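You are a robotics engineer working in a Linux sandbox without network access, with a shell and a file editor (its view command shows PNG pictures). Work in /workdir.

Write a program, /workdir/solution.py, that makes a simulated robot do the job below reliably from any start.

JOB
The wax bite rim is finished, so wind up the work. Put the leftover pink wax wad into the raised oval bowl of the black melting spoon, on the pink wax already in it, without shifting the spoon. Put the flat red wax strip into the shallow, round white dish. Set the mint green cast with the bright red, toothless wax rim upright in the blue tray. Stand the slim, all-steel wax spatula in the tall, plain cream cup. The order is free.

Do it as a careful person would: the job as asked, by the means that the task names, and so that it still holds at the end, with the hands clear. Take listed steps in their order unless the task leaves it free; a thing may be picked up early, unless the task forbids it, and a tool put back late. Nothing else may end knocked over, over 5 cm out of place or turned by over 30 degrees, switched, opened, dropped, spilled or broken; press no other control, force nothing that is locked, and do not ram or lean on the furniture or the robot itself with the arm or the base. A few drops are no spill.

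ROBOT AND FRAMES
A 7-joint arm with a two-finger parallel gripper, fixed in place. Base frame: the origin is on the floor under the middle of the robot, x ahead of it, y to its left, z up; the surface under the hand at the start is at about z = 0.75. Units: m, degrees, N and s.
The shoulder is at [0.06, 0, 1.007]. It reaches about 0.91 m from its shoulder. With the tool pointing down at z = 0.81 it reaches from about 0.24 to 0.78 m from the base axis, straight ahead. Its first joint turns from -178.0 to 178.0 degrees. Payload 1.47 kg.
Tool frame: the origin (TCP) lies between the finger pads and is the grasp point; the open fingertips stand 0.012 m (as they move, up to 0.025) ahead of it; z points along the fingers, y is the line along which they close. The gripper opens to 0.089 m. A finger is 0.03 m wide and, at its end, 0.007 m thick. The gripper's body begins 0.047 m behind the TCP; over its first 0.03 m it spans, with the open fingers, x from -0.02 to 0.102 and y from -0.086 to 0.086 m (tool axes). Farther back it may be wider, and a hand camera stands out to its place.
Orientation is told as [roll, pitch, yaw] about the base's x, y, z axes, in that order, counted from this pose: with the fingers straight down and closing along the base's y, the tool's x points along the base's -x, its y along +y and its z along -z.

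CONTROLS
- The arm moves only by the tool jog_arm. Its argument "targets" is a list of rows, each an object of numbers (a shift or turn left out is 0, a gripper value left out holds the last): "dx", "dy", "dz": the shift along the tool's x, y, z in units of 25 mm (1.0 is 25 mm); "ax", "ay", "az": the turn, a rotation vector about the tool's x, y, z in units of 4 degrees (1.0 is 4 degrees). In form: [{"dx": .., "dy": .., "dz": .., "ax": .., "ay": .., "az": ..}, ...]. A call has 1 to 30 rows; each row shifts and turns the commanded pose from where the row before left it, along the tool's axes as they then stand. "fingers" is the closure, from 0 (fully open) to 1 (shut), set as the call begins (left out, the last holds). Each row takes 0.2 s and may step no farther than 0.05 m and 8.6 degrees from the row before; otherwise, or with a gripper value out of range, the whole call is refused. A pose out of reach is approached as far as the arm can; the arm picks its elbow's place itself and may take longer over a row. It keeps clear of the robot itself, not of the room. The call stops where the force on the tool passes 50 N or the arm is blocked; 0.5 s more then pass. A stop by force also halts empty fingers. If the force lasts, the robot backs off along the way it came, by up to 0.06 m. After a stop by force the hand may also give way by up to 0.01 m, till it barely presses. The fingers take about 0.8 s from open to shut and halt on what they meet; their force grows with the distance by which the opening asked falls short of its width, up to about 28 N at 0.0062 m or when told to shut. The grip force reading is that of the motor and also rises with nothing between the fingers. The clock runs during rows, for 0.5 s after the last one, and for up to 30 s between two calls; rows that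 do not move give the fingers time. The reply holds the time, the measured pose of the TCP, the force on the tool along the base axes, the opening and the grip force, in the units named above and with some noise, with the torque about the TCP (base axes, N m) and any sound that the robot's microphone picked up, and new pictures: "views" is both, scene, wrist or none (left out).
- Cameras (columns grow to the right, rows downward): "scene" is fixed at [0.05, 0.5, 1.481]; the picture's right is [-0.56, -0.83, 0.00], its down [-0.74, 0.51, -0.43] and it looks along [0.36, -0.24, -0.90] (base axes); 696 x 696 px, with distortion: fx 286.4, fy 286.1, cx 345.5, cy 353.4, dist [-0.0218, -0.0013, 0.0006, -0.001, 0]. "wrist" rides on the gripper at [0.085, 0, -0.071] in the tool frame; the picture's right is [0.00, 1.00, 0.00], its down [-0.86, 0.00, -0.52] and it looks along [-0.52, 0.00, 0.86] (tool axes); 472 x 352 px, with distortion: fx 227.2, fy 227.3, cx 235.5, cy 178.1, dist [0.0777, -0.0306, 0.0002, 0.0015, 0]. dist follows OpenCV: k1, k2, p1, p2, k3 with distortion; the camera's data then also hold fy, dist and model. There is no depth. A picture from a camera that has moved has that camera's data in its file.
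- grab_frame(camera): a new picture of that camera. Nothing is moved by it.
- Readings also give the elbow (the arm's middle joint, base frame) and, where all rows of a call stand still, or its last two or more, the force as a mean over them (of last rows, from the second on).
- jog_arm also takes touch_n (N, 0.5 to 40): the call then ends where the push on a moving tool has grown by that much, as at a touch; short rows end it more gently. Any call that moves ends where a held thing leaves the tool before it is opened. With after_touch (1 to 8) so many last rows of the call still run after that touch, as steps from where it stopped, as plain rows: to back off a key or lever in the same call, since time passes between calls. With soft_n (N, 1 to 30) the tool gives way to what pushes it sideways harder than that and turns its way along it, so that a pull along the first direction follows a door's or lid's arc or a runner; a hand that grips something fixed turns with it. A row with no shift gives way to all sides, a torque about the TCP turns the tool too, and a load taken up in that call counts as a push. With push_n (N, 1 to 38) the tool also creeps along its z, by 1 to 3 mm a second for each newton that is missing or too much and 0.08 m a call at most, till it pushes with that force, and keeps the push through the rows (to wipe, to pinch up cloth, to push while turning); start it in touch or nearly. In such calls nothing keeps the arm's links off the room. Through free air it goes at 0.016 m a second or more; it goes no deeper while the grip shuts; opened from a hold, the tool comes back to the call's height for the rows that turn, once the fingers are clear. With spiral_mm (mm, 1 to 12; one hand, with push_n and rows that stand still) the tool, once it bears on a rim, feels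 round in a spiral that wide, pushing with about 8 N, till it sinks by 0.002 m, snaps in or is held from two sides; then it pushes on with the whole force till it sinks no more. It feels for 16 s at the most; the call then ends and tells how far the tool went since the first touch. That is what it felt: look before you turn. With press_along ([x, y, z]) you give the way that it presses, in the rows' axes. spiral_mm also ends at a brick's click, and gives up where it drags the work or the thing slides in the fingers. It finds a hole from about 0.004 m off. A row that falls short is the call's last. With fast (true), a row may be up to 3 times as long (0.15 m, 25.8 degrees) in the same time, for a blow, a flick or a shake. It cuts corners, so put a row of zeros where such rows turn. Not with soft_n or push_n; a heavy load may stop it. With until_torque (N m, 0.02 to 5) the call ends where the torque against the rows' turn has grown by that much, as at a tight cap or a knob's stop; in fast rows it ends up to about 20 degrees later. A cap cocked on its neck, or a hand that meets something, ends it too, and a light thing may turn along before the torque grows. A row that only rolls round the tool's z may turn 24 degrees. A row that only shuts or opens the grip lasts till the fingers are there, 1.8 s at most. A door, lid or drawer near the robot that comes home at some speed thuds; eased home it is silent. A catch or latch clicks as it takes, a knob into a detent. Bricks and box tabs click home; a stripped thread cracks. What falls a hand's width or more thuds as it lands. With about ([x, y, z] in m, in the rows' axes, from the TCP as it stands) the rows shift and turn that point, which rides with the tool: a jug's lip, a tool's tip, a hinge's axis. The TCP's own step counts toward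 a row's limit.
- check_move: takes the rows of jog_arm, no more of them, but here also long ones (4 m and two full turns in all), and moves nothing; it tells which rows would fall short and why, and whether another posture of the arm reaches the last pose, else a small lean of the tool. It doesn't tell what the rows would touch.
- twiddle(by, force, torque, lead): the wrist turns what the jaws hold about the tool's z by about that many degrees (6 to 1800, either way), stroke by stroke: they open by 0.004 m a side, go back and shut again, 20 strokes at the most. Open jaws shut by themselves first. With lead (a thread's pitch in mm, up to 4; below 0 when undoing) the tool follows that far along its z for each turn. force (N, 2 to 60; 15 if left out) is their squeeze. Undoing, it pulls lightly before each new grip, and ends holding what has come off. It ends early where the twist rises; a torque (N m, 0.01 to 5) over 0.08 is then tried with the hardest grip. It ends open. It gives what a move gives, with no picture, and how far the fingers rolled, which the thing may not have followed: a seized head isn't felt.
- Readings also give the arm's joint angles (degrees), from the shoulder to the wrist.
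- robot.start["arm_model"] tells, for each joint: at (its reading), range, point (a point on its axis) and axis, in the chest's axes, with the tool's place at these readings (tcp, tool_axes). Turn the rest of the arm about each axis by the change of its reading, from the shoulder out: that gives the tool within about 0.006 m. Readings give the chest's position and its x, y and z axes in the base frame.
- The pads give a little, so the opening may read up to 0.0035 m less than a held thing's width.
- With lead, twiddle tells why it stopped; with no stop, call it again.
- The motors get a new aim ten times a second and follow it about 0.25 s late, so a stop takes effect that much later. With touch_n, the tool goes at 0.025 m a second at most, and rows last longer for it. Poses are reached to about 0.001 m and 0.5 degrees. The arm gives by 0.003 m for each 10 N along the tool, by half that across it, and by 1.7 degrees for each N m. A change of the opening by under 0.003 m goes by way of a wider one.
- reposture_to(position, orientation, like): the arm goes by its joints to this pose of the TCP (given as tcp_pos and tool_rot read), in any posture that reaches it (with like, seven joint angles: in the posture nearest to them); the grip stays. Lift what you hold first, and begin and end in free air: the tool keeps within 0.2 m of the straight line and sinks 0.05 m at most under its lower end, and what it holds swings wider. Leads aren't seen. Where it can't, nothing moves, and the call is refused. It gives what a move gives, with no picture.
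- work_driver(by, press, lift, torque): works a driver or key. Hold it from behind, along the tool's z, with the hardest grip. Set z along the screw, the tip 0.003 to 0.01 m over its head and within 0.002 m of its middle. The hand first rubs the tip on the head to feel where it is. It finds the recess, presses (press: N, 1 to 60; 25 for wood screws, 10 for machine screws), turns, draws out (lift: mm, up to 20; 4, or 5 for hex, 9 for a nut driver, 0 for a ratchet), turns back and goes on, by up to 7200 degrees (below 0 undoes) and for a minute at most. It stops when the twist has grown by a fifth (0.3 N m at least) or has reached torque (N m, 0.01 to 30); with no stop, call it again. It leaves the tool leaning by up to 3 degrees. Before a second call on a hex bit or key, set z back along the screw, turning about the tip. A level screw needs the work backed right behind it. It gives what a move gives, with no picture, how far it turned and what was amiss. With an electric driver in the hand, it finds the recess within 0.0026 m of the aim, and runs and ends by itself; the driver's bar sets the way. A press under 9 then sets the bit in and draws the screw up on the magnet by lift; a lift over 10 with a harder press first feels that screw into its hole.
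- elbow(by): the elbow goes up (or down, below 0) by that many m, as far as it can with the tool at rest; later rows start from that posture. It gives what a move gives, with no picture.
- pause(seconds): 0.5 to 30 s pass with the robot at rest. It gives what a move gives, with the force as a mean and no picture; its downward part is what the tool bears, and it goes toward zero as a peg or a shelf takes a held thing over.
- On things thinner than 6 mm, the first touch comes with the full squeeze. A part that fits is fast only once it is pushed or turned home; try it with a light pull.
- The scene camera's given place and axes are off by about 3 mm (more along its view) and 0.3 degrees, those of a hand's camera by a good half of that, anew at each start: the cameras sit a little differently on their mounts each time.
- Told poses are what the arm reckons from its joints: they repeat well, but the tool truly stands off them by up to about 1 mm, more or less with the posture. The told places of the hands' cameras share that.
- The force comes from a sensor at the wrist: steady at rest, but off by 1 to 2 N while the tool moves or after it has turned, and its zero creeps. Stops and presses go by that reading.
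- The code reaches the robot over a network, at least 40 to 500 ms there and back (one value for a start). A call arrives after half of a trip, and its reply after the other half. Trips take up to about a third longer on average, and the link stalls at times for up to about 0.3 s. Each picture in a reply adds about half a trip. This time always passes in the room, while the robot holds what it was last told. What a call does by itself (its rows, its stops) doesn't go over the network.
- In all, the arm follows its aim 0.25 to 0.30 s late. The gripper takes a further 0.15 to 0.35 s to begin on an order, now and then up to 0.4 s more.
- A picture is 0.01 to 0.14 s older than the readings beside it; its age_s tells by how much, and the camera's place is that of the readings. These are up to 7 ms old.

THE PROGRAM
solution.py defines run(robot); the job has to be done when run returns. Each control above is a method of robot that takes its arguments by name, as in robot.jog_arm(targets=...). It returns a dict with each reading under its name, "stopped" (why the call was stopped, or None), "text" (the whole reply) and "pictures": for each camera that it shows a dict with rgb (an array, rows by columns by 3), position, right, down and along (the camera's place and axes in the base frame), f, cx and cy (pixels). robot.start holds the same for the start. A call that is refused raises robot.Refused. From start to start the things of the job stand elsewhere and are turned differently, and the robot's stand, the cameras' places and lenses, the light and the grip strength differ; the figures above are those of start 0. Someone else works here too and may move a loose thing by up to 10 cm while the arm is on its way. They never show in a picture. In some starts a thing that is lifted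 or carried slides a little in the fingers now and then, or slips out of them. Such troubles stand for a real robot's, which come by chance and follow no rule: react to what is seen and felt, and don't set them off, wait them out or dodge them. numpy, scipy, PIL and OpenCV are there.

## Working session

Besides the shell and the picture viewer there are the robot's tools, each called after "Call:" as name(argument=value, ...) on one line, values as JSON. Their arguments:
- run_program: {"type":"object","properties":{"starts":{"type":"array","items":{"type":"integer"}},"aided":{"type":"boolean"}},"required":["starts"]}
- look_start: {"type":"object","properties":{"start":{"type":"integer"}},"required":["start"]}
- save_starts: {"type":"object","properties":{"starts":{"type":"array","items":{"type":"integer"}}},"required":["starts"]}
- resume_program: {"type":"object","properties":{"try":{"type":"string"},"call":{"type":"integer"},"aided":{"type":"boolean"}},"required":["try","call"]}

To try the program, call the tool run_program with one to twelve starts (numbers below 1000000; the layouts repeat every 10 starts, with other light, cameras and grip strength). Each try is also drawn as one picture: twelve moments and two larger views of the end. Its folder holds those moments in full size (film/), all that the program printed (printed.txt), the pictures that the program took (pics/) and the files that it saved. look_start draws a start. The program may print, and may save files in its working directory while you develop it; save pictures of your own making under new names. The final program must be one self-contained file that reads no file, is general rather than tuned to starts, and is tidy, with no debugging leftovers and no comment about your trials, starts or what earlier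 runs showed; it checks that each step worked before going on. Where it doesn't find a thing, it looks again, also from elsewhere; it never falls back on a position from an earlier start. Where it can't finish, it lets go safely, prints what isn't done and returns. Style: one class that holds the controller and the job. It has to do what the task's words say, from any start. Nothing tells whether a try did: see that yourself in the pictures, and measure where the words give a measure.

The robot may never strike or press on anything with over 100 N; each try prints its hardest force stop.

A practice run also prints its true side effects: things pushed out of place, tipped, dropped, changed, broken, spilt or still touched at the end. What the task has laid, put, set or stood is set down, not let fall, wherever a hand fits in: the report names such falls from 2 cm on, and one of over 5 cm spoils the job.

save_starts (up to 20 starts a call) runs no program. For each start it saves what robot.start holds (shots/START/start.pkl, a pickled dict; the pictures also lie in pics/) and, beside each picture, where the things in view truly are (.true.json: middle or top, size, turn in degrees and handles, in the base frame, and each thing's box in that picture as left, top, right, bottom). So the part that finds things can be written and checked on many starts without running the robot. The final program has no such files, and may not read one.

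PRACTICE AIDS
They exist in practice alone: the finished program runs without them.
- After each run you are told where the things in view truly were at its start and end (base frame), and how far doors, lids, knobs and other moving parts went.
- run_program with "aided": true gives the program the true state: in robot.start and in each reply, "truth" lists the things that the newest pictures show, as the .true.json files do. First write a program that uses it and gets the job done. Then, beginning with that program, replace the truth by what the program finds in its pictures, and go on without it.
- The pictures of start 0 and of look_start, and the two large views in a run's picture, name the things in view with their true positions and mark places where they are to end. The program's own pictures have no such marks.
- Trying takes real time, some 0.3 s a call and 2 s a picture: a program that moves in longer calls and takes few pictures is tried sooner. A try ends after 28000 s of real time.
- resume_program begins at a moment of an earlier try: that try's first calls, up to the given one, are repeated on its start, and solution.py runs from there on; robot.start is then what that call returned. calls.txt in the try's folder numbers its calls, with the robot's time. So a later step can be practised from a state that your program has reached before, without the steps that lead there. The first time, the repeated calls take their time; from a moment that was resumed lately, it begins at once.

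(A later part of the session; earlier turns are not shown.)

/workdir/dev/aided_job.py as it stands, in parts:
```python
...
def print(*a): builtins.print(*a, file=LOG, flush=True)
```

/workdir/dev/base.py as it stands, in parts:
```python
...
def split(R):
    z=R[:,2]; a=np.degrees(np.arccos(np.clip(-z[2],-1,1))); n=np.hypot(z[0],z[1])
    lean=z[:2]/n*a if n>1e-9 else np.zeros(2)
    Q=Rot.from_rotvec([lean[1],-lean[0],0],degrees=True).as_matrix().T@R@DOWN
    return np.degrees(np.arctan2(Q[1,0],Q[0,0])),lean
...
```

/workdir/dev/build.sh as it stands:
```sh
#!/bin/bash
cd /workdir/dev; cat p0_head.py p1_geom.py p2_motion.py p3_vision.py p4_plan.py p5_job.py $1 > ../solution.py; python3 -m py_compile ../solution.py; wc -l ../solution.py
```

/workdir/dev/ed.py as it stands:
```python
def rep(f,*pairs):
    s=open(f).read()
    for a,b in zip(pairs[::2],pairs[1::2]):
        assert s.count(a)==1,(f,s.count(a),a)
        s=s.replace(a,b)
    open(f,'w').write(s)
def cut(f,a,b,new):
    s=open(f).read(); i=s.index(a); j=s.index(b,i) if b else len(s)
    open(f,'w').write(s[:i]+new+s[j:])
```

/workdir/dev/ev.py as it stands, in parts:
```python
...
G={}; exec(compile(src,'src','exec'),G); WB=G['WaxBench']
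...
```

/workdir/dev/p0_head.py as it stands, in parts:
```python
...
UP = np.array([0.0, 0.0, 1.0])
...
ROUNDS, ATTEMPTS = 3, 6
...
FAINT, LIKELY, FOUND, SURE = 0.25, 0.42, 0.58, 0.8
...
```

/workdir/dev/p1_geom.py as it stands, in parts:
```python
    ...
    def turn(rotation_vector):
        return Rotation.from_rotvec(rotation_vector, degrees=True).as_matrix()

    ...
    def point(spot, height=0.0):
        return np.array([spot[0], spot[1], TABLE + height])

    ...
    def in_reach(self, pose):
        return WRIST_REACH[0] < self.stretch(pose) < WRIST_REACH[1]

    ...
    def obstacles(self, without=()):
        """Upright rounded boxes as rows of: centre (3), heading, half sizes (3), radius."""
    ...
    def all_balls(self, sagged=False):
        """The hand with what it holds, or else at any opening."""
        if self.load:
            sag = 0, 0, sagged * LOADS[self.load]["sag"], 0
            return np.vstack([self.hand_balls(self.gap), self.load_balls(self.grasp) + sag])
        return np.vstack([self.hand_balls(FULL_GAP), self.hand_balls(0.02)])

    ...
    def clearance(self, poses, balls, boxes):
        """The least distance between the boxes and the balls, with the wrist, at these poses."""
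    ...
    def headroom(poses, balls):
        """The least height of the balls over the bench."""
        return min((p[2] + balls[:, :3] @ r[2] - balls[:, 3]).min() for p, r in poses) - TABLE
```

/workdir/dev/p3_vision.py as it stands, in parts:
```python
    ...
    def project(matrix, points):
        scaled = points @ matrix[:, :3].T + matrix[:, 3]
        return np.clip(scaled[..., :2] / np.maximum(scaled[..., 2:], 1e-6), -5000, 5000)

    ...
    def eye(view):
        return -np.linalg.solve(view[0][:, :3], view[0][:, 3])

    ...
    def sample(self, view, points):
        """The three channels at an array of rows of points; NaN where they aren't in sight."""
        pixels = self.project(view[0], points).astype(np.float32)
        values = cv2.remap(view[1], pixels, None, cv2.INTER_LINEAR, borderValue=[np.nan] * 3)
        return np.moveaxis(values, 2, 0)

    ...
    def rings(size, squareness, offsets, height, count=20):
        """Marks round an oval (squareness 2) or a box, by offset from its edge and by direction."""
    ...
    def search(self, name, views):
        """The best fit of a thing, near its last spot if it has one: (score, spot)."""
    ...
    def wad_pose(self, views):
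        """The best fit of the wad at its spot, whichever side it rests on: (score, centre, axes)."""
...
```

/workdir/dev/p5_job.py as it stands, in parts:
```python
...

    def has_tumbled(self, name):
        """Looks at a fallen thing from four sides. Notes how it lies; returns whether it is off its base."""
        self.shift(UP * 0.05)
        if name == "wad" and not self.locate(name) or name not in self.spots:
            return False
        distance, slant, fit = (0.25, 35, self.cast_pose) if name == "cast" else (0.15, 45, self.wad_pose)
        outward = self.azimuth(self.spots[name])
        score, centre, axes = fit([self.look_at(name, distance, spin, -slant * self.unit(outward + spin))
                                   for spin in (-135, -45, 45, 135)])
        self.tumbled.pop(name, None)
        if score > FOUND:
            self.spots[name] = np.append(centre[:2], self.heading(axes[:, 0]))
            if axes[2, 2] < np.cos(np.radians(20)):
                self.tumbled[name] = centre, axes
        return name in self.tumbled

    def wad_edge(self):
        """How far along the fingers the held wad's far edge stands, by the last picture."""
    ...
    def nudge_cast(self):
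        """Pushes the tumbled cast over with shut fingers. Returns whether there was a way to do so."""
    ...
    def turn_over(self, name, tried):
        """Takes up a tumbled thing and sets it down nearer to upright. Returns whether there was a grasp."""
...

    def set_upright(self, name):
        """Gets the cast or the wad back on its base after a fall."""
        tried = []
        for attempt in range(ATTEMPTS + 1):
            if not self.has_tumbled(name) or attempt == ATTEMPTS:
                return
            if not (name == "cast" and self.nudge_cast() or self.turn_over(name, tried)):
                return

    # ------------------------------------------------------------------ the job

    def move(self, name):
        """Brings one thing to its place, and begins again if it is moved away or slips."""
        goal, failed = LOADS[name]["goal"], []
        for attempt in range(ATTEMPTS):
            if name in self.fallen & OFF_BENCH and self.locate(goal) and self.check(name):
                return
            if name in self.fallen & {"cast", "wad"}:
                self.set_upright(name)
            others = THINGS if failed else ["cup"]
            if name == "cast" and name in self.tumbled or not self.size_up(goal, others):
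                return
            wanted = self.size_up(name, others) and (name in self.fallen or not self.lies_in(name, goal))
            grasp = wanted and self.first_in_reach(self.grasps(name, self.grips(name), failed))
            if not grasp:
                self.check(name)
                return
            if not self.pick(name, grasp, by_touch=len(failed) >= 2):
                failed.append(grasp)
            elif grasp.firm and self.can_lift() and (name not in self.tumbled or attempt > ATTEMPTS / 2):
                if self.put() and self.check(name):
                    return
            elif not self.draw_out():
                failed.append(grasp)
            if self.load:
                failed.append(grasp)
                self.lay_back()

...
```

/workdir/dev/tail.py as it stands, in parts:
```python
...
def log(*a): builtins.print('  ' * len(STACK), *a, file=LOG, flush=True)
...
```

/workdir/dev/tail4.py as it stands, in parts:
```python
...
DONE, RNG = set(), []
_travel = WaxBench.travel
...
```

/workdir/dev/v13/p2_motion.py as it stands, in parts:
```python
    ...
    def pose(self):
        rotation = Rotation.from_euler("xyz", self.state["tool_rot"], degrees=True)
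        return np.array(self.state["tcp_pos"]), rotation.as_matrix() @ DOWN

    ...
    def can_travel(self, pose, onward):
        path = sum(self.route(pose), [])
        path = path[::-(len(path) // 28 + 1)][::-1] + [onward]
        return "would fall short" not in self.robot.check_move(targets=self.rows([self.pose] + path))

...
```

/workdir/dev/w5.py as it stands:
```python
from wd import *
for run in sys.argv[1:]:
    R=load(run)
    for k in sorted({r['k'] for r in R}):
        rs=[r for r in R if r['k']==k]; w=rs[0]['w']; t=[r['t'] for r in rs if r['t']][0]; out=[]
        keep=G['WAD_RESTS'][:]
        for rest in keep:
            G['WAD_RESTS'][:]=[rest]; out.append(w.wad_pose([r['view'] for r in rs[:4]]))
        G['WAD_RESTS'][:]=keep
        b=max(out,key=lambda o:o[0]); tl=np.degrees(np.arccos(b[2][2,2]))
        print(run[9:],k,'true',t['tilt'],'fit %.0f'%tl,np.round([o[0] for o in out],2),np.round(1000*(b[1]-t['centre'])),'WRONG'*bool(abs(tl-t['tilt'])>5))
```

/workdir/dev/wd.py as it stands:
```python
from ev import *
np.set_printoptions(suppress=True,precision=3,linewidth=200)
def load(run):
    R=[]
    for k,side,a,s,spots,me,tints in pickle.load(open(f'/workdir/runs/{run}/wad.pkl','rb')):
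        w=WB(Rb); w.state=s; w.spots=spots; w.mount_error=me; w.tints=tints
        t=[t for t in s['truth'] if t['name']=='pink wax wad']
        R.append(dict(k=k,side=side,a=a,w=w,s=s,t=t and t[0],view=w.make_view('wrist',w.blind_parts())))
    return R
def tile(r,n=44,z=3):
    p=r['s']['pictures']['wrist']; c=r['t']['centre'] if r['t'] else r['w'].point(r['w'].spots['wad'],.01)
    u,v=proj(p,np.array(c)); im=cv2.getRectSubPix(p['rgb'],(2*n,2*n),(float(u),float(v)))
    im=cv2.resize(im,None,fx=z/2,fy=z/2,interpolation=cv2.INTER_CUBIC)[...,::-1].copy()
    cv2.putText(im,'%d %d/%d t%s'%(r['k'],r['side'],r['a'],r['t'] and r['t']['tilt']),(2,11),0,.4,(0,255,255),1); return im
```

```bash
cd /workdir/dev; cat > w6.py <<'E'
from wd import *
T=[]
for a in sys.argv[1:]:
    run,k=a.split(':')
    for r in [r for r in load(run) if r['k']==int(k)]:
        w=r['w']; v=r['view']; c=w.point(w.spots['wad'],.01); u=w.project(v[0],c); r['t']=dict(centre=c,tilt=r['t'] and r['t']['tilt'])
        wax=np.nan_to_num(w.wax(np.moveaxis(v[1],2,0))).astype(np.float32)
        im=cv2.getRectSubPix(wax,(110,110),tuple(map(float,u)))
        im=cv2.resize(im,(165,165),interpolation=cv2.INTER_NEAREST)
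        T.append(np.vstack([tile(r,55,3),cv2.applyColorMap((im*350).clip(0,255).astype(np.uint8),cv2.COLORMAP_JET)]))
while len(T)%8: T.append(T[0]*0)
cv2.imwrite('/tmp/w1.png',np.vstack([np.hstack(T[i:i+8]) for i in range(0,len(T),8)]))
E
OMP_NUM_THREADS=1 python3 w6.py 033_start15:1 033_start26:3 033_start3:13 033_start26:8 033_start3:1 033_start15:2
```

```text
(no output)
```

View /tmp/w1.png

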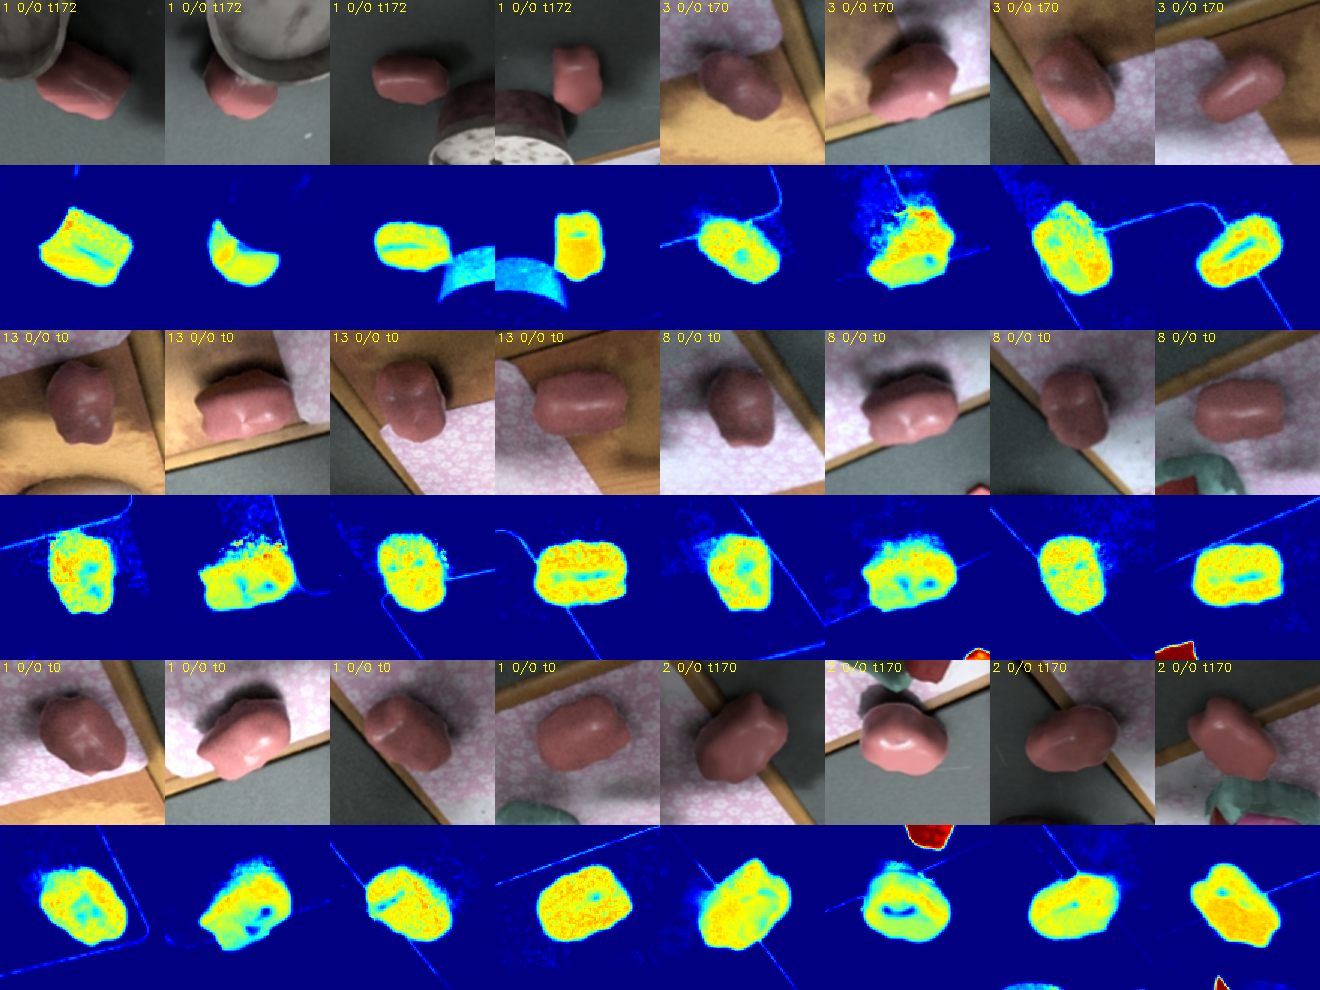

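```bash
cd /workdir/dev; cat > w7.py <<'E'
from wd import *
from itertools import product
D=[]
for run in sys.argv[1:]:
    R=load(run)
    for k in sorted({r['k'] for r in R}):
        rs=[r for r in R if r['k']==k][:4]; t=[r['t'] for r in rs if r['t']]
        if t: D.append((run,k,rs[0]['w'],[r['view'] for r in rs],t[0]))
def mk(thr,rad,sub):
    def f(self,view,centre):
        sight = self.eye(view) - centre
        across = np.linalg.svd([sight])[2][1:]
        grid, middle = np.dstack(np.mgrid[-0.036:0.036:240j, -0.036:0.036:240j]) @ across, np.s_[90:150, 90:150]
        col=self.sample(view, centre + grid)
        wax = np.nan_to_num(self.wax(col))
        m=np.uint8(wax >= thr * np.percentile(wax[middle], 75))
        if sub:
            cs=cv2.findContours(m,cv2.RETR_EXTERNAL,cv2.CHAIN_APPROX_NONE)[0]; cv2.drawContours(m,cs,-1,1,-1)
        if rad: m=cv2.morphologyEx(m,cv2.MORPH_OPEN,cv2.getStructuringElement(cv2.MORPH_ELLIPSE,(rad,rad)))
        m[110:130,110:130]=1
        patches = cv2.connectedComponents(m)[1]
        inside = grid[patches == patches[120,120]]
        spokes = self.rings((2, 2), 2, [0], 0, 24)[0, :, :2] @ across
        return spokes + np.outer((inside @ spokes.T).max(0), sight) / (sight @ sight)
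    import functools
    cache={}
    def g(self,view,centre):
        if id(view) not in cache: cache[id(view)]=f(self,view,centre)
        return cache[id(view)]
    return g
keep=G['WAD_RESTS'][:]; tl=np.array([0,105,153,172,157,68])
for cfg in [(.5,0,0),(.5,9,0),(.5,15,0),(.5,15,1),(.6,9,0),(.6,15,0),(.6,15,1),(.6,21,1),(.7,15,1)]:
    WB.wad_tangents=mk(*cfg); res=[]
    for run,k,w,views,t in D:
        out=[]
        for rest in keep:
            G['WAD_RESTS'][:]=[rest]; out.append(w.wad_pose(views)[0])
        i=abs(tl-t['tilt']-(t['tilt']==151)).argmin(); res.append((out[i],max(np.delete(out,i))))
    res=np.array(res); print(cfg,'mean %.3f'%res[:,0].mean(),np.sort(res[:,0])[:8].round(2),'maxwrong',np.sort(res[:,1])[-3:].round(2),'margin',np.sort(res[:,0]-res[:,1])[:4].round(2))
E
OMP_NUM_THREADS=1 python3 w7.py 033_start3 033_start15 033_start26 030_start9
```

```text
(0.5, 0, 0) mean 0.733 [0.32 0.37 0.47 0.63 0.66 0.66 0.68 0.68] maxwrong [0.55 0.55 0.59] margin [-0.03 -0.03  0.05  0.15]
(0.5, 9, 0) mean 0.761 [0.45 0.59 0.67 0.67 0.68 0.69 0.69 0.7 ] maxwrong [0.54 0.56 0.58] margin [0.08 0.12 0.16 0.18]
(0.5, 15, 0) mean 0.756 [0.45 0.6  0.65 0.67 0.67 0.68 0.68 0.68] maxwrong [0.54 0.56 0.58] margin [0.1  0.12 0.14 0.17]
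(0.5, 15, 1) mean 0.763 [0.45 0.6  0.68 0.68 0.68 0.68 0.7  0.71] maxwrong [0.54 0.56 0.59] margin [0.1  0.14 0.16 0.17]
(0.6, 9, 0) mean 0.753 [0.46 0.6  0.65 0.66 0.67 0.67 0.68 0.69] maxwrong [0.54 0.56 0.57] margin [0.1  0.13 0.14 0.16]
(0.6, 15, 0) mean 0.738 [0.46 0.58 0.6  0.63 0.64 0.64 0.65 0.66] maxwrong [0.54 0.57 0.57] margin [0.1  0.11 0.13 0.14]
(0.6, 15, 1) mean 0.755 [0.46 0.6  0.63 0.67 0.68 0.68 0.69 0.69] maxwrong [0.54 0.57 0.58] margin [0.1  0.11 0.14 0.17]
(0.6, 21, 1) mean 0.752 [0.46 0.6  0.61 0.66 0.66 0.67 0.68 0.7 ] maxwrong [0.55 0.58 0.58] margin [0.09 0.1  0.14 0.15]
(0.7, 15, 1) mean 0.718 [0.47 0.59 0.59 0.59 0.61 0.61 0.62 0.63] maxwrong [0.54 0.57 0.58] margin [0.08 0.1  0.11 0.12]
```

```bash
cd /workdir/dev; cat > /tmp/e.py <<'E'
import sys; sys.path.insert(0,'/workdir/dev')
from ed import *
cut('p3_vision.py','        grid, middle = np.dstack','        spokes = self.rings((2, 2), 2, [0], 0, 24)','''        grid = np.dstack(np.mgrid[-0.036:0.036:241j, -0.036:0.036:241j]) @ across
        wax = np.nan_to_num(self.wax(self.sample(view, centre + grid)))
        core, disc = np.linalg.norm(grid, axis=2) < 0.007, cv2.getStructuringElement(cv2.MORPH_ELLIPSE, (9, 9))
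        mask = np.uint8(core | (wax > 0.5 * np.percentile(wax[core], 85)))
        patches = cv2.connectedComponents(cv2.morphologyEx(mask, cv2.MORPH_OPEN, disc))[1]
        inside = grid[patches == np.median(patches[core])]
''')
rep('p5_job.py','''    def has_tumbled(self, name):
        """Looks at a fallen thing from four sides. Notes how it lies; returns whether it is off its base."""''','''    def inspect(self, name):
        """Looks at a fallen thing from four sides and notes how it lies. Returns whether that can be told."""''',
'''        return name in self.tumbled

''','''        return score > FOUND

''')
cut('p5_job.py','    def set_upright(','    # ------------------------------------------------------------------ the job','''    def set_upright(self, name):
        """Gets the cast or the wad back on its base after a fall. Returns whether it is seen to stand on it."""
        tried = []
        for _ in range(ATTEMPTS):
            if not self.inspect(name):
                break
            if name not in self.tumbled:
                return True
            if not (name == "cast" and self.nudge_cast() or self.turn_over(name, tried)):
                break
        return False

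''')
rep('p5_job.py','''            if name in self.fallen & {"cast", "wad"}:
                self.set_upright(name)
''','''            upright = name not in self.fallen & {"cast", "wad"} or self.set_upright(name)
''','''(name not in self.tumbled or attempt > ATTEMPTS / 2)''','''(upright or name == "cast" or attempt > ATTEMPTS / 2)''')
E
python3 /tmp/e.py; sed -i 's/has_tumbled/inspect/' tail*.py;  OMP_NUM_THREADS=1 python3 w5.py 033_start3 033_start15 033_start26 030_start9 030_start4 > /tmp/o.txt; grep -c . /tmp/o.txt; grep WRONG /tmp/o.txt; python3 - <<'E'
import re,numpy as np
S=np.array([sorted(map(float,re.search(r'\[([^\]]*)\]',l).group(1).split()))[-2:] for l in open('/tmp/o.txt')])
print(np.sort(S[:,1])[:8],np.sort(S[:,1]-S[:,0])[:5],S[:,1].mean())
E
cat tail4.py | tail -42
```

```text
63
[0.45 0.59 0.68 0.68 0.68 0.69 0.69 0.7 ] [0.08 0.11 0.15 0.18 0.19] 0.7733333333333334
            if not r: log('!! travel failed', self.miss(a[0]), self.state['joint angles'])
        else: log(tag, '->', _fmt(r), 'z', self.state['tcp_pos'][2], 'gap', self.gap)
        return r
    setattr(WaxBench, name, g)
for _n in 'search fit sight first_in_reach touch_down ease_down travel still_there wad_edge feel reach_round can_carry bowl_is_heaped cup_is_used'.split(): _wrap(_n)
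for _n in 'survey locate pick put lay_back draw_out check inspect nudge_cast turn_cast'.split(): _wrap(_n, True)
_cp = WaxBench.cast_pose
def _cast_pose(w, views):
    r = _cp(w, views)
    log('!! cast_pose %.2f' % r[0], np.round(r[1], 3), 'tilt %.0f' % np.degrees(np.arccos(r[2][2, 2])), 'truth', [(t['centre'], t['tilt']) for t in w.state.get('truth', []) if NAMES.get(t['name'], [0])[0] == 'cast'], '#%d' % (len(SHOTS) - 1))
    return r
WaxBench.cast_pose = _cast_pose
DONE, RNG = set(), []
_travel = WaxBench.travel
def _dropping(w, pose, gap=FULL_GAP):
    n = w.load
    if not n or n in DONE: return _travel(w, pose, gap)
    DONE.add(n)
    rng = np.random.default_rng(int(w.robot.start['pictures']['scene']['f'] * 1000) + len(DONE))
    path = sum(w.route(pose), [])
    if n == 'wad' and rng.random() < .6:
        DONE.discard(n); return _travel(w, pose, gap)
    fine = [w.pose] + path; boxes = w.obstacles(); boxes = boxes[boxes[:, 2] < .9]; opts = []
    for i in range(len(path)):
        for f in (.25, .5, .75, 1):
            p = fine[i][0] + f * (fine[i + 1][0] - fine[i][0]); c = p + path[i][1] @ w.grasp.load_pose[0]
            opts.append((i, p, w.distances(c, boxes)[0].min(), c))
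    risky = [o for o in opts if o[2] < 0.4 * LOADS[n]['size'][0]] or opts
    i, p, d, c = risky[rng.integers(len(risky))]
    w.follow(path[:i] + [(p, path[i][1])])
    log('!! DROP', n, '%.3f' % d, np.round(c, 3))
    if w.load: w.set_gap(w.gap + .012); w.set_gap(0)
    if not w.load:
        w.snap(); log('!! LIES', [(t['centre'], t['tilt']) for t in w.state['truth'] if NAMES.get(t['name'], [0])[0] == n], '#%d' % len(SHOTS))
    return False
WaxBench.travel = _dropping
def run(robot):
    try:
        ME.append(WaxBench(Spy(robot))); ME[0].run()
        log('END', np.round(1000 * ME[0].mount_error, 1), sorted(ME[0].placed), ME[0].state['time'], 'cpu', _time.process_time())
    finally:
        pickle.dump(SHOTS, open('shots.pkl', 'wb'))/workdir/dev/w5.py:10: RuntimeWarning: invalid value encountered in arccos
  b=max(out,key=lambda o:o[0]); tl=np.degrees(np.arccos(b[2][2,2]))
```

```bash
cd /workdir/dev; python3 - <<'E'
s=open('tail.py').read(); t4=open('tail4.py').read()
d=t4[t4.index('DONE, RNG'):]
open('tail4.py','w').write(s[:s.index('def run(robot):')]+d)
d=d.replace("if not n or n in DONE:","if n not in ('wad','cast') or n in DONE:").replace("    log('!! DROP'","""    if n == 'wad' and w.load:
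        for _ in range(50):
            roll = rng.uniform(50, 62) * rng.choice((-1, 1)); r = w.turn(roll * w.pose[1][:, 0]) @ w.pose[1]; P = w.pose[0] + UP * rng.uniform(0, .07), r
            if w.in_reach(P) and w.headroom([P], w.all_balls()) > .015 and w.clearance([P], w.all_balls(), w.obstacles()) > 0.015 and w.can_travel(P, P):
                _travel(w, P); break
    log('!! DROP'""")
open('tail9.py','w').write(s[:s.index('def run(robot):')]+d)
E
./build.sh tail9.py
```

```text
1682 ../solution.py
```

Call:
run_program(starts=[80,81,82,84,87,88], aided=true)

```text
start 80: the program ran to its end; ended at 493 s after 231 calls; force stops 0; side effects: none; picture: runs/034_start80/film.png
truly, at the start (base frame, m): pink wax wad middle [0.216, 0.509, 0.76], turned -164.0 degrees; melting spoon bowl top [0.387, 0.282, 0.815], turned -45.0 degrees; red wax strip middle [0.53, 0.187, 0.752], turned -142.0 degrees; white plastic dish middle [0.222, 0.628, 0.758], turned -131.0 degrees; mint cast with wax rim middle [0.391, 0.453, 0.766], turned 59.0 degrees; finished tray top [0.018, 0.598, 0.754], turned 141.0 degrees; steel wax spatula middle [0.517, 0.339, 0.754], turned -21.0 degrees; instrument cup middle [0.361, 0.089, 0.798], turned -114.0 degrees; yellow note middle [0.37, 0.679, 1.027], turned -45.0 degrees; beige note middle [0.452, 0.598, 1.012], turned -45.0 degrees; wax melting spoon middle [0.351, 0.313, 0.787], turned -45.0 degrees; cream note middle [0.504, 0.536, 1.012], turned -45.0 degrees; blue job tray middle [0.018, 0.598, 0.765], turned 141.0 degrees
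truly, at the end (base frame, m): pink wax wad middle [0.389, 0.283, 0.828], turned -140.0 degrees; melting spoon bowl top [0.387, 0.282, 0.815], turned -45.0 degrees; red wax strip middle [0.222, 0.627, 0.756], turned -74.0 degrees; white plastic dish middle [0.222, 0.628, 0.758], turned -131.0 degrees; mint cast with wax rim middle [0.017, 0.597, 0.769], turned -128.0 degrees; finished tray top [0.018, 0.598, 0.754], turned 141.0 degrees; steel wax spatula middle [0.361, 0.068, 0.831], turned -87.0 degrees; instrument cup middle [0.361, 0.089, 0.798], turned -114.0 degrees; white note middle [0.656, 0.392, 1.012], turned -45.0 degrees; torch head middle [0.69, 0.23, 0.828], turned -45.0 degrees; wax melting spoon middle [0.351, 0.313, 0.787], turned -45.0 degrees; alcohol torch bottle middle [0.689, 0.231, 0.807], turned -45.0 degrees; cream note middle [0.504, 0.536, 1.012], turned -45.0 degrees; wick holder middle [0.554, 0.457, 0.777], turned -45.0 degrees; beige note middle [0.452, 0.598, 1.012], turned -45.0 degrees; steel spirit lamp middle [0.554, 0.457, 0.767], turned -45.0 degrees
truly, parts that move: tooth case lid turns from 0 (shut) to 150 (open) degrees: -0 at the start, -0 to -0 on the way, -0 at the end; tooth case lid turns from 0 (shut) to 150 (open) degrees: -0 at the start, -0 to -0 on the way, -0 at the end; tooth case lid turns from 0 (shut) to 150 (open) degrees: -0 at the start, -0 to -0 on the way, -0 at the end; tooth case lid turns from 0 (shut) to 150 (open) degrees: -0 at the start, -0 to -0 on the way, -0 at the end; tooth case lid turns from 0 (shut) to 150 (open) degrees: -0 at the start, -0 to -0 on the way, -0 at the end; tooth case lid turns from 0 (shut) to 150 (open) degrees: -0 at the start, -0 to -0 on the way, -0 at the end; tooth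 case lid turns from 0 (shut) to 150 (open) degrees: -0 at the start, -0 to -0 on the way, -0 at the end; tooth case lid turns from 0 (shut) to 150 (open) degrees: -0 at the start, -0 to -0 on the way, -0 at the end
Lost the hold on the cast; it will be taken up anew.

start 81: the program ran to its end; ended at 716 s after 362 calls; force stops 0; side effects: rim cast was dropped, not set down; mint cast with wax rim was let fall 6 cm into its place; picture: runs/034_start81/film.png
truly, at the start (base frame, m): pink wax wad middle [0.209, 0.356, 0.76], turned 165.0 degrees; melting spoon bowl top [0.422, 0.388, 0.815], turned -45.0 degrees; red wax strip middle [0.331, 0.276, 0.752], turned 138.0 degrees; white plastic dish middle [0.178, 0.768, 0.758], turned -5.0 degrees; mint cast with wax rim middle [0.42, 0.618, 0.766], turned 147.0 degrees; finished tray top [0.028, 0.646, 0.754], turned -104.0 degrees; steel wax spatula middle [0.611, 0.482, 0.754], turned -137.0 degrees; instrument cup middle [0.502, 0.296, 0.798], turned 78.0 degrees; white note middle [0.691, 0.498, 1.012], turned -45.0 degrees; wax melting spoon middle [0.387, 0.419, 0.787], turned -45.0 degrees; torch head middle [0.725, 0.336, 0.828], turned -45.0 degrees; cream note middle [0.539, 0.642, 1.012], turned -45.0 degrees; alcohol torch bottle middle [0.725, 0.337, 0.807], turned -45.0 degrees
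truly, at the end (base frame, m): pink wax wad middle [0.419, 0.388, 0.828], turned 51.0 degrees; melting spoon bowl top [0.422, 0.388, 0.815], turned -45.0 degrees; red wax strip middle [0.177, 0.767, 0.756], turned -130.0 degrees; white plastic dish middle [0.178, 0.768, 0.758], turned -5.0 degrees; mint cast with wax rim middle [0.06, 0.685, 0.769], turned -129.0 degrees; finished tray top [0.032, 0.646, 0.754], turned -105.0 degrees; steel wax spatula middle [0.498, 0.31, 0.826], turned 105.0 degrees; instrument cup middle [0.502, 0.296, 0.798], turned 78.0 degrees; wax melting spoon middle [0.387, 0.419, 0.787], turned -45.0 degrees; white note middle [0.691, 0.498, 1.012], turned -45.0 degrees; torch head middle [0.725, 0.336, 0.828], turned -45.0 degrees; cream note middle [0.539, 0.642, 1.012], turned -45.0 degrees; alcohol torch bottle middle [0.725, 0.337, 0.807], turned -45.0 degrees
truly, parts that move: tooth case lid turns from 0 (shut) to 150 (open) degrees: -0 at the start, -0 to -0 on the way, -0 at the end; tooth case lid turns from 0 (shut) to 150 (open) degrees: -0 at the start, -0 to -0 on the way, -0 at the end; tooth case lid turns from 0 (shut) to 150 (open) degrees: -0 at the start, -0 to -0 on the way, -0 at the end; tooth case lid turns from 0 (shut) to 150 (open) degrees: -0 at the start, -0 to -0 on the way, -0 at the end; tooth case lid turns from 0 (shut) to 150 (open) degrees: -0 at the start, -0 to -0 on the way, -0 at the end; tooth case lid turns from 0 (shut) to 150 (open) degrees: -0 at the start, -0 to -0 on the way, -0 at the end; lighter button slides from 0 (shut) to 4 (open) mm: -0 at the start, -0 to -0 on the way, -0 at the end; tooth case lid turns from 0 (shut) to 150 (open) degrees: -0 at the start, -0 to -0 on the way, -0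 at the end
Lost the hold on the cast; it will be taken up anew.
Lost the hold on the wad; it will be taken up anew.
Lost the hold on the wad; it will be taken up anew.
Not done: the cast was not seen in the tray.

start 82: the program ran to its end; ended at 614 s after 315 calls; force stops 0; side effects: none; picture: runs/034_start82/film.png
truly, at the start (base frame, m): pink wax wad middle [0.326, 0.186, 0.76], turned 92.0 degrees; melting spoon bowl top [0.387, 0.353, 0.815], turned -45.0 degrees; red wax strip middle [0.226, 0.301, 0.752], turned 141.0 degrees; white plastic dish middle [0.145, 0.761, 0.758], turned 15.0 degrees; mint cast with wax rim middle [0.399, 0.601, 0.766], turned 0.0 degrees; finished tray top [0.117, 0.479, 0.754], turned 84.0 degrees; steel wax spatula middle [0.455, 0.456, 0.754], turned 133.0 degrees; instrument cup middle [0.426, 0.216, 0.798], turned -72.0 degrees; wax melting spoon middle [0.351, 0.384, 0.787], turned -45.0 degrees; blue job tray middle [0.117, 0.479, 0.765], turned 84.0 degrees; cream note middle [0.504, 0.606, 1.012], turned -45.0 degrees; beige note middle [0.452, 0.669, 1.012], turned -45.0 degrees
truly, at the end (base frame, m): pink wax wad middle [0.388, 0.353, 0.828], turned -137.0 degrees; melting spoon bowl top [0.387, 0.353, 0.815], turned -45.0 degrees; red wax strip middle [0.144, 0.752, 0.756], turned 84.0 degrees; white plastic dish middle [0.145, 0.761, 0.758], turned 15.0 degrees; mint cast with wax rim middle [0.118, 0.477, 0.769], turned -6.0 degrees; finished tray top [0.118, 0.48, 0.754], turned 84.0 degrees; steel wax spatula middle [0.416, 0.227, 0.826], turned 121.0 degrees; instrument cup middle [0.426, 0.216, 0.798], turned -72.0 degrees; torch head middle [0.69, 0.301, 0.828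], turned -45.0 degrees; white note middle [0.656, 0.462, 1.012], turned -45.0 degrees; alcohol torch bottle middle [0.689, 0.301, 0.807], turned -45.0 degrees; wax melting spoon middle [0.351, 0.384, 0.787], turned -45.0 degrees; cream note middle [0.504, 0.606, 1.012], turned -45.0 degrees
truly, parts that move: tooth case lid turns from 0 (shut) to 150 (open) degrees: -0 at the start, -0 to -0 on the way, -0 at the end; tooth case lid turns from 0 (shut) to 150 (open) degrees: -0 at the start, -0 to -0 on the way, -0 at the end; tooth case lid turns from 0 (shut) to 150 (open) degrees: -0 at the start, -0 to -0 on the way, -0 at the end; tooth case lid turns from 0 (shut) to 150 (open) degrees: -0 at the start, -0 to -0 on the way, -0 at the end; tooth case lid turns from 0 (shut) to 150 (open) degrees: -0 at the start, -0 to -0 on the way, -0 at the end; tooth case lid turns from 0 (shut) to 150 (open) degrees: -0 at the start, -0 to -0 on the way, -0 at the end; tooth case lid turns from 0 (shut) to 150 (open) degrees: -0 at the start, -0 to -0 on the way, -0 at the end
Lost the hold on the cast; it will be taken up anew.
Lost the hold on the wad; it will be taken up anew.

start 84: the program ran to its end; ended at 492 s after 255 calls; force stops 0; side effects: none; picture: runs/034_start84/film.png
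truly, at the start (base frame, m): pink wax wad middle [0.346, 0.427, 0.76], turned -71.0 degrees; melting spoon bowl top [0.458, 0.282, 0.815], turned -45.0 degrees; red wax strip middle [0.44, 0.188, 0.752], turned -112.0 degrees; white plastic dish middle [0.275, 0.714, 0.758], turned 142.0 degrees; mint cast with wax rim middle [0.411, 0.547, 0.766], turned 73.0 degrees; finished tray top [0.124, 0.639, 0.754], turned 29.0 degrees; steel wax spatula middle [0.605, 0.301, 0.754], turned -57.0 degrees; instrument cup middle [0.498, 0.136, 0.798], turned 4.0 degrees; yellow note middle [0.441, 0.679, 1.027], turned -45.0 degrees; beige note middle [0.523, 0.598, 1.012], turned -45.0 degrees
truly, at the end (base frame, m): pink wax wad middle [0.458, 0.283, 0.828], turned -138.0 degrees; melting spoon bowl top [0.458, 0.282, 0.815], turned -45.0 degrees; red wax strip middle [0.276, 0.706, 0.756], turned -77.0 degrees; white plastic dish middle [0.275, 0.713, 0.758], turned 142.0 degrees; mint cast with wax rim middle [0.125, 0.637, 0.769], turned -60.0 degrees; finished tray top [0.125, 0.639, 0.754], turned 29.0 degrees; steel wax spatula middle [0.504, 0.122, 0.826], turned -57.0 degrees; instrument cup middle [0.498, 0.136, 0.798], turned 4.0 degrees; wax melting spoon middle [0.422, 0.313, 0.787], turned -45.0 degrees; white note middle [0.727, 0.392, 1.012], turned -45.0 degrees; torch head middle [0.761, 0.23, 0.828], turned -45.0 degrees; cream note middle [0.575, 0.536, 1.012], turned -45.0 degrees; alcohol torch bottle middle [0.76, 0.231, 0.807], turned -45.0 degrees; beige note middle [0.523, 0.598, 1.012], turned -45.0 degrees
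truly, parts that move: tooth case lid turns from 0 (shut) to 150 (open) degrees: -0 at the start, -0 to -0 on the way, -0 at the end; tooth case lid turns from 0 (shut) to 150 (open) degrees: -0 at the start, -0 to -0 on the way, -0 at the end; tooth case lid turns from 0 (shut) to 150 (open) degrees: -0 at the start, -0 to -0 on the way, -0 at the end; tooth case lid turns from 0 (shut) to 150 (open) degrees: -0 at the start, -0 to -0 on the way, -0 at the end; tooth case lid turns from 0 (shut) to 150 (open) degrees: -0 at the start, -0 to -0 on the way, -0 at the end; tooth case lid turns from 0 (shut) to 150 (open) degrees: -0 at the start, -0 to -0 on the way, -0 at the end; tooth case lid turns from 0 (shut) to 150 (open) degrees: -0 at the start, -0 to -0 on the way, -0 at the end; tooth case lid turns from 0 (shut) to 150 (open) degrees: -0 at the start, -0 to -0 on the way, -0 at the end
Lost the hold on the cast; it will be taken up anew.

start 87: the program ran to its end; ended at 624 s after 323 calls; force stops 0; side effects: rim cast tipped; picture: runs/034_start87/film.png
truly, at the start (base frame, m): pink wax wad middle [0.363, 0.269, 0.76], turned -74.0 degrees; melting spoon bowl top [0.523, -0.024, 0.815], turned -90.0 degrees; red wax strip middle [0.381, 0.067, 0.752], turned 93.0 degrees; white plastic dish middle [0.66, 0.386, 0.758], turned -123.0 degrees; mint cast with wax rim middle [0.672, 0.202, 0.766], turned -5.0 degrees; finished tray top [0.424, 0.458, 0.754], turned -100.0 degrees; steel wax spatula middle [0.63, -0.07, 0.754], turned -97.0 degrees; instrument cup middle [0.448, -0.158, 0.798], turned -102.0 degrees; blue job tray middle [0.424, 0.458, 0.765], turned -100.0 degrees; yellow note middle [0.792, 0.268, 1.027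], turned -90.0 degrees; wax melting spoon middle [0.52, 0.023, 0.787], turned -90.0 degrees; beige note middle [0.793, 0.153, 1.012], turned -90.0 degrees
truly, at the end (base frame, m): pink wax wad middle [0.523, -0.024, 0.828], turned -173.0 degrees; melting spoon bowl top [0.523, -0.024, 0.815], turned -90.0 degrees; white plastic dish middle [0.66, 0.386, 0.758], turned -123.0 degrees; finished tray top [0.424, 0.458, 0.754], turned -100.0 degrees; steel wax spatula middle [0.451, -0.143, 0.826], turned -108.0 degrees; instrument cup middle [0.448, -0.158, 0.798], turned -102.0 degrees; torch head middle [0.7, -0.276, 0.828], turned -90.0 degrees; white note middle [0.791, -0.137, 1.012], turned -90.0 degrees; alcohol torch bottle middle [0.7, -0.275, 0.807], turned -90.0 degrees; wax melting spoon middle [0.52, 0.023, 0.787], turned -90.0 degrees
truly, parts that move: tooth case lid turns from 0 (shut) to 150 (open) degrees: -0 at the start, -0 to -0 on the way, -0 at the end; tooth case lid turns from 0 (shut) to 150 (open) degrees: -0 at the start, -0 to -0 on the way, -0 at the end; tooth case lid turns from 0 (shut) to 150 (open) degrees: -0 at the start, -0 to -0 on the way, -0 at the end; tooth case lid turns from 0 (shut) to 150 (open) degrees: -0 at the start, -0 to -0 on the way, -0 at the end; tooth case lid turns from 0 (shut) to 150 (open) degrees: -0 at the start, -0 to -0 on the way, -0 at the end; tooth case lid turns from 0 (shut) to 150 (open) degrees: -0 at the start, -0 to -0 on the way, -0 at the end; tooth case lid turns from 0 (shut) to 150 (open) degrees: -0 at the start, -0 to -0 on the way, -0 at the end; tooth case lid turns from 0 (shut) to 150 (open) degrees: -0 at the start, -0 to -0 on the way, -0 at the end
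Lost the hold on the cast; it will be taken up anew.
Lost the hold on the cast; it will be taken up anew.
Lost the hold on the cast; it will be taken up anew.
Lost the hold on the wad; it will be taken up anew.
Not done: the cast was not seen in the tray.

start 88: the program ran to its end; ended at 434 s after 219 calls; force stops 0; side effects: none; picture: runs/034_start88/film.png
truly, at the start (base frame, m): pink wax wad middle [0.359, 0.228, 0.76], turned 115.0 degrees; melting spoon bowl top [0.523, -0.074, 0.815], turned -90.0 degrees; red wax strip middle [0.366, -0.083, 0.752], turned 155.0 degrees; white plastic dish middle [0.632, 0.297, 0.758], turned 4.0 degrees; mint cast with wax rim middle [0.653, 0.104, 0.766], turned 53.0 degrees; finished tray top [0.455, 0.451, 0.754], turned -169.0 degrees; steel wax spatula middle [0.649, -0.126, 0.754], turned 94.0 degrees; instrument cup middle [0.534, -0.223, 0.798], turned 151.0 degrees; torch head middle [0.7, -0.326, 0.828], turned -90.0 degrees; white note middle [0.791, -0.187, 1.012], turned -90.0 degrees; wax melting spoon middle [0.52, -0.027, 0.787], turned -90.0 degrees; alcohol torch bottle middle [0.7, -0.325, 0.807], turned -90.0 degrees
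truly, at the end (base frame, m): pink wax wad middle [0.522, -0.073, 0.828], turned 11.0 degrees; melting spoon bowl top [0.523, -0.074, 0.815], turned -90.0 degrees; red wax strip middle [0.63, 0.296, 0.756], turned -153.0 degrees; white plastic dish middle [0.632, 0.297, 0.758], turned 4.0 degrees; mint cast with wax rim middle [0.456, 0.451, 0.769], turned 101.0 degrees; finished tray top [0.455, 0.45, 0.754], turned -169.0 degrees; steel wax spatula middle [0.545, -0.213, 0.826], turned -134.0 degrees; instrument cup middle [0.534, -0.223, 0.798], turned 151.0 degrees; torch head middle [0.7, -0.326, 0.828], turned -90.0 degrees; white note middle [0.791, -0.187, 1.012], turned -90.0 degrees; wax melting spoon middle [0.52, -0.027, 0.787], turned -90.0 degrees; alcohol torch bottle middle [0.7, -0.325, 0.807], turned -90.0 degrees; cream note middle [0.785, 0.022, 1.012], turned -90.0 degrees
truly, parts that move: tooth case lid turns from 0 (shut) to 150 (open) degrees: -0 at the start, -0 to -0 on the way, -0 at the end; tooth case lid turns from 0 (shut) to 150 (open) degrees: -0 at the start, -0 to -0 on the way, -0 at the end; tooth case lid turns from 0 (shut) to 150 (open) degrees: -0 at the start, -0 to -0 on the way, -0 at the end; tooth case lid turns from 0 (shut) to 150 (open) degrees: -0 at the start, -0 to -0 on the way, -0 at the end; tooth case lid turns from 0 (shut) to 150 (open) degrees: -0 at the start, -0 to -0 on the way, -0 at the end; tooth case lid turns from 0 (shut) to 150 (open) degrees: -0 at the start, -0 to -0 on the way, -0 at the end; tooth case lid turns from 0 (shut) to 150 (open) degrees: -0 at the start, -0 to -0 on the way, -0 at the end
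Lost the hold on the cast; it will be taken up anew.
```

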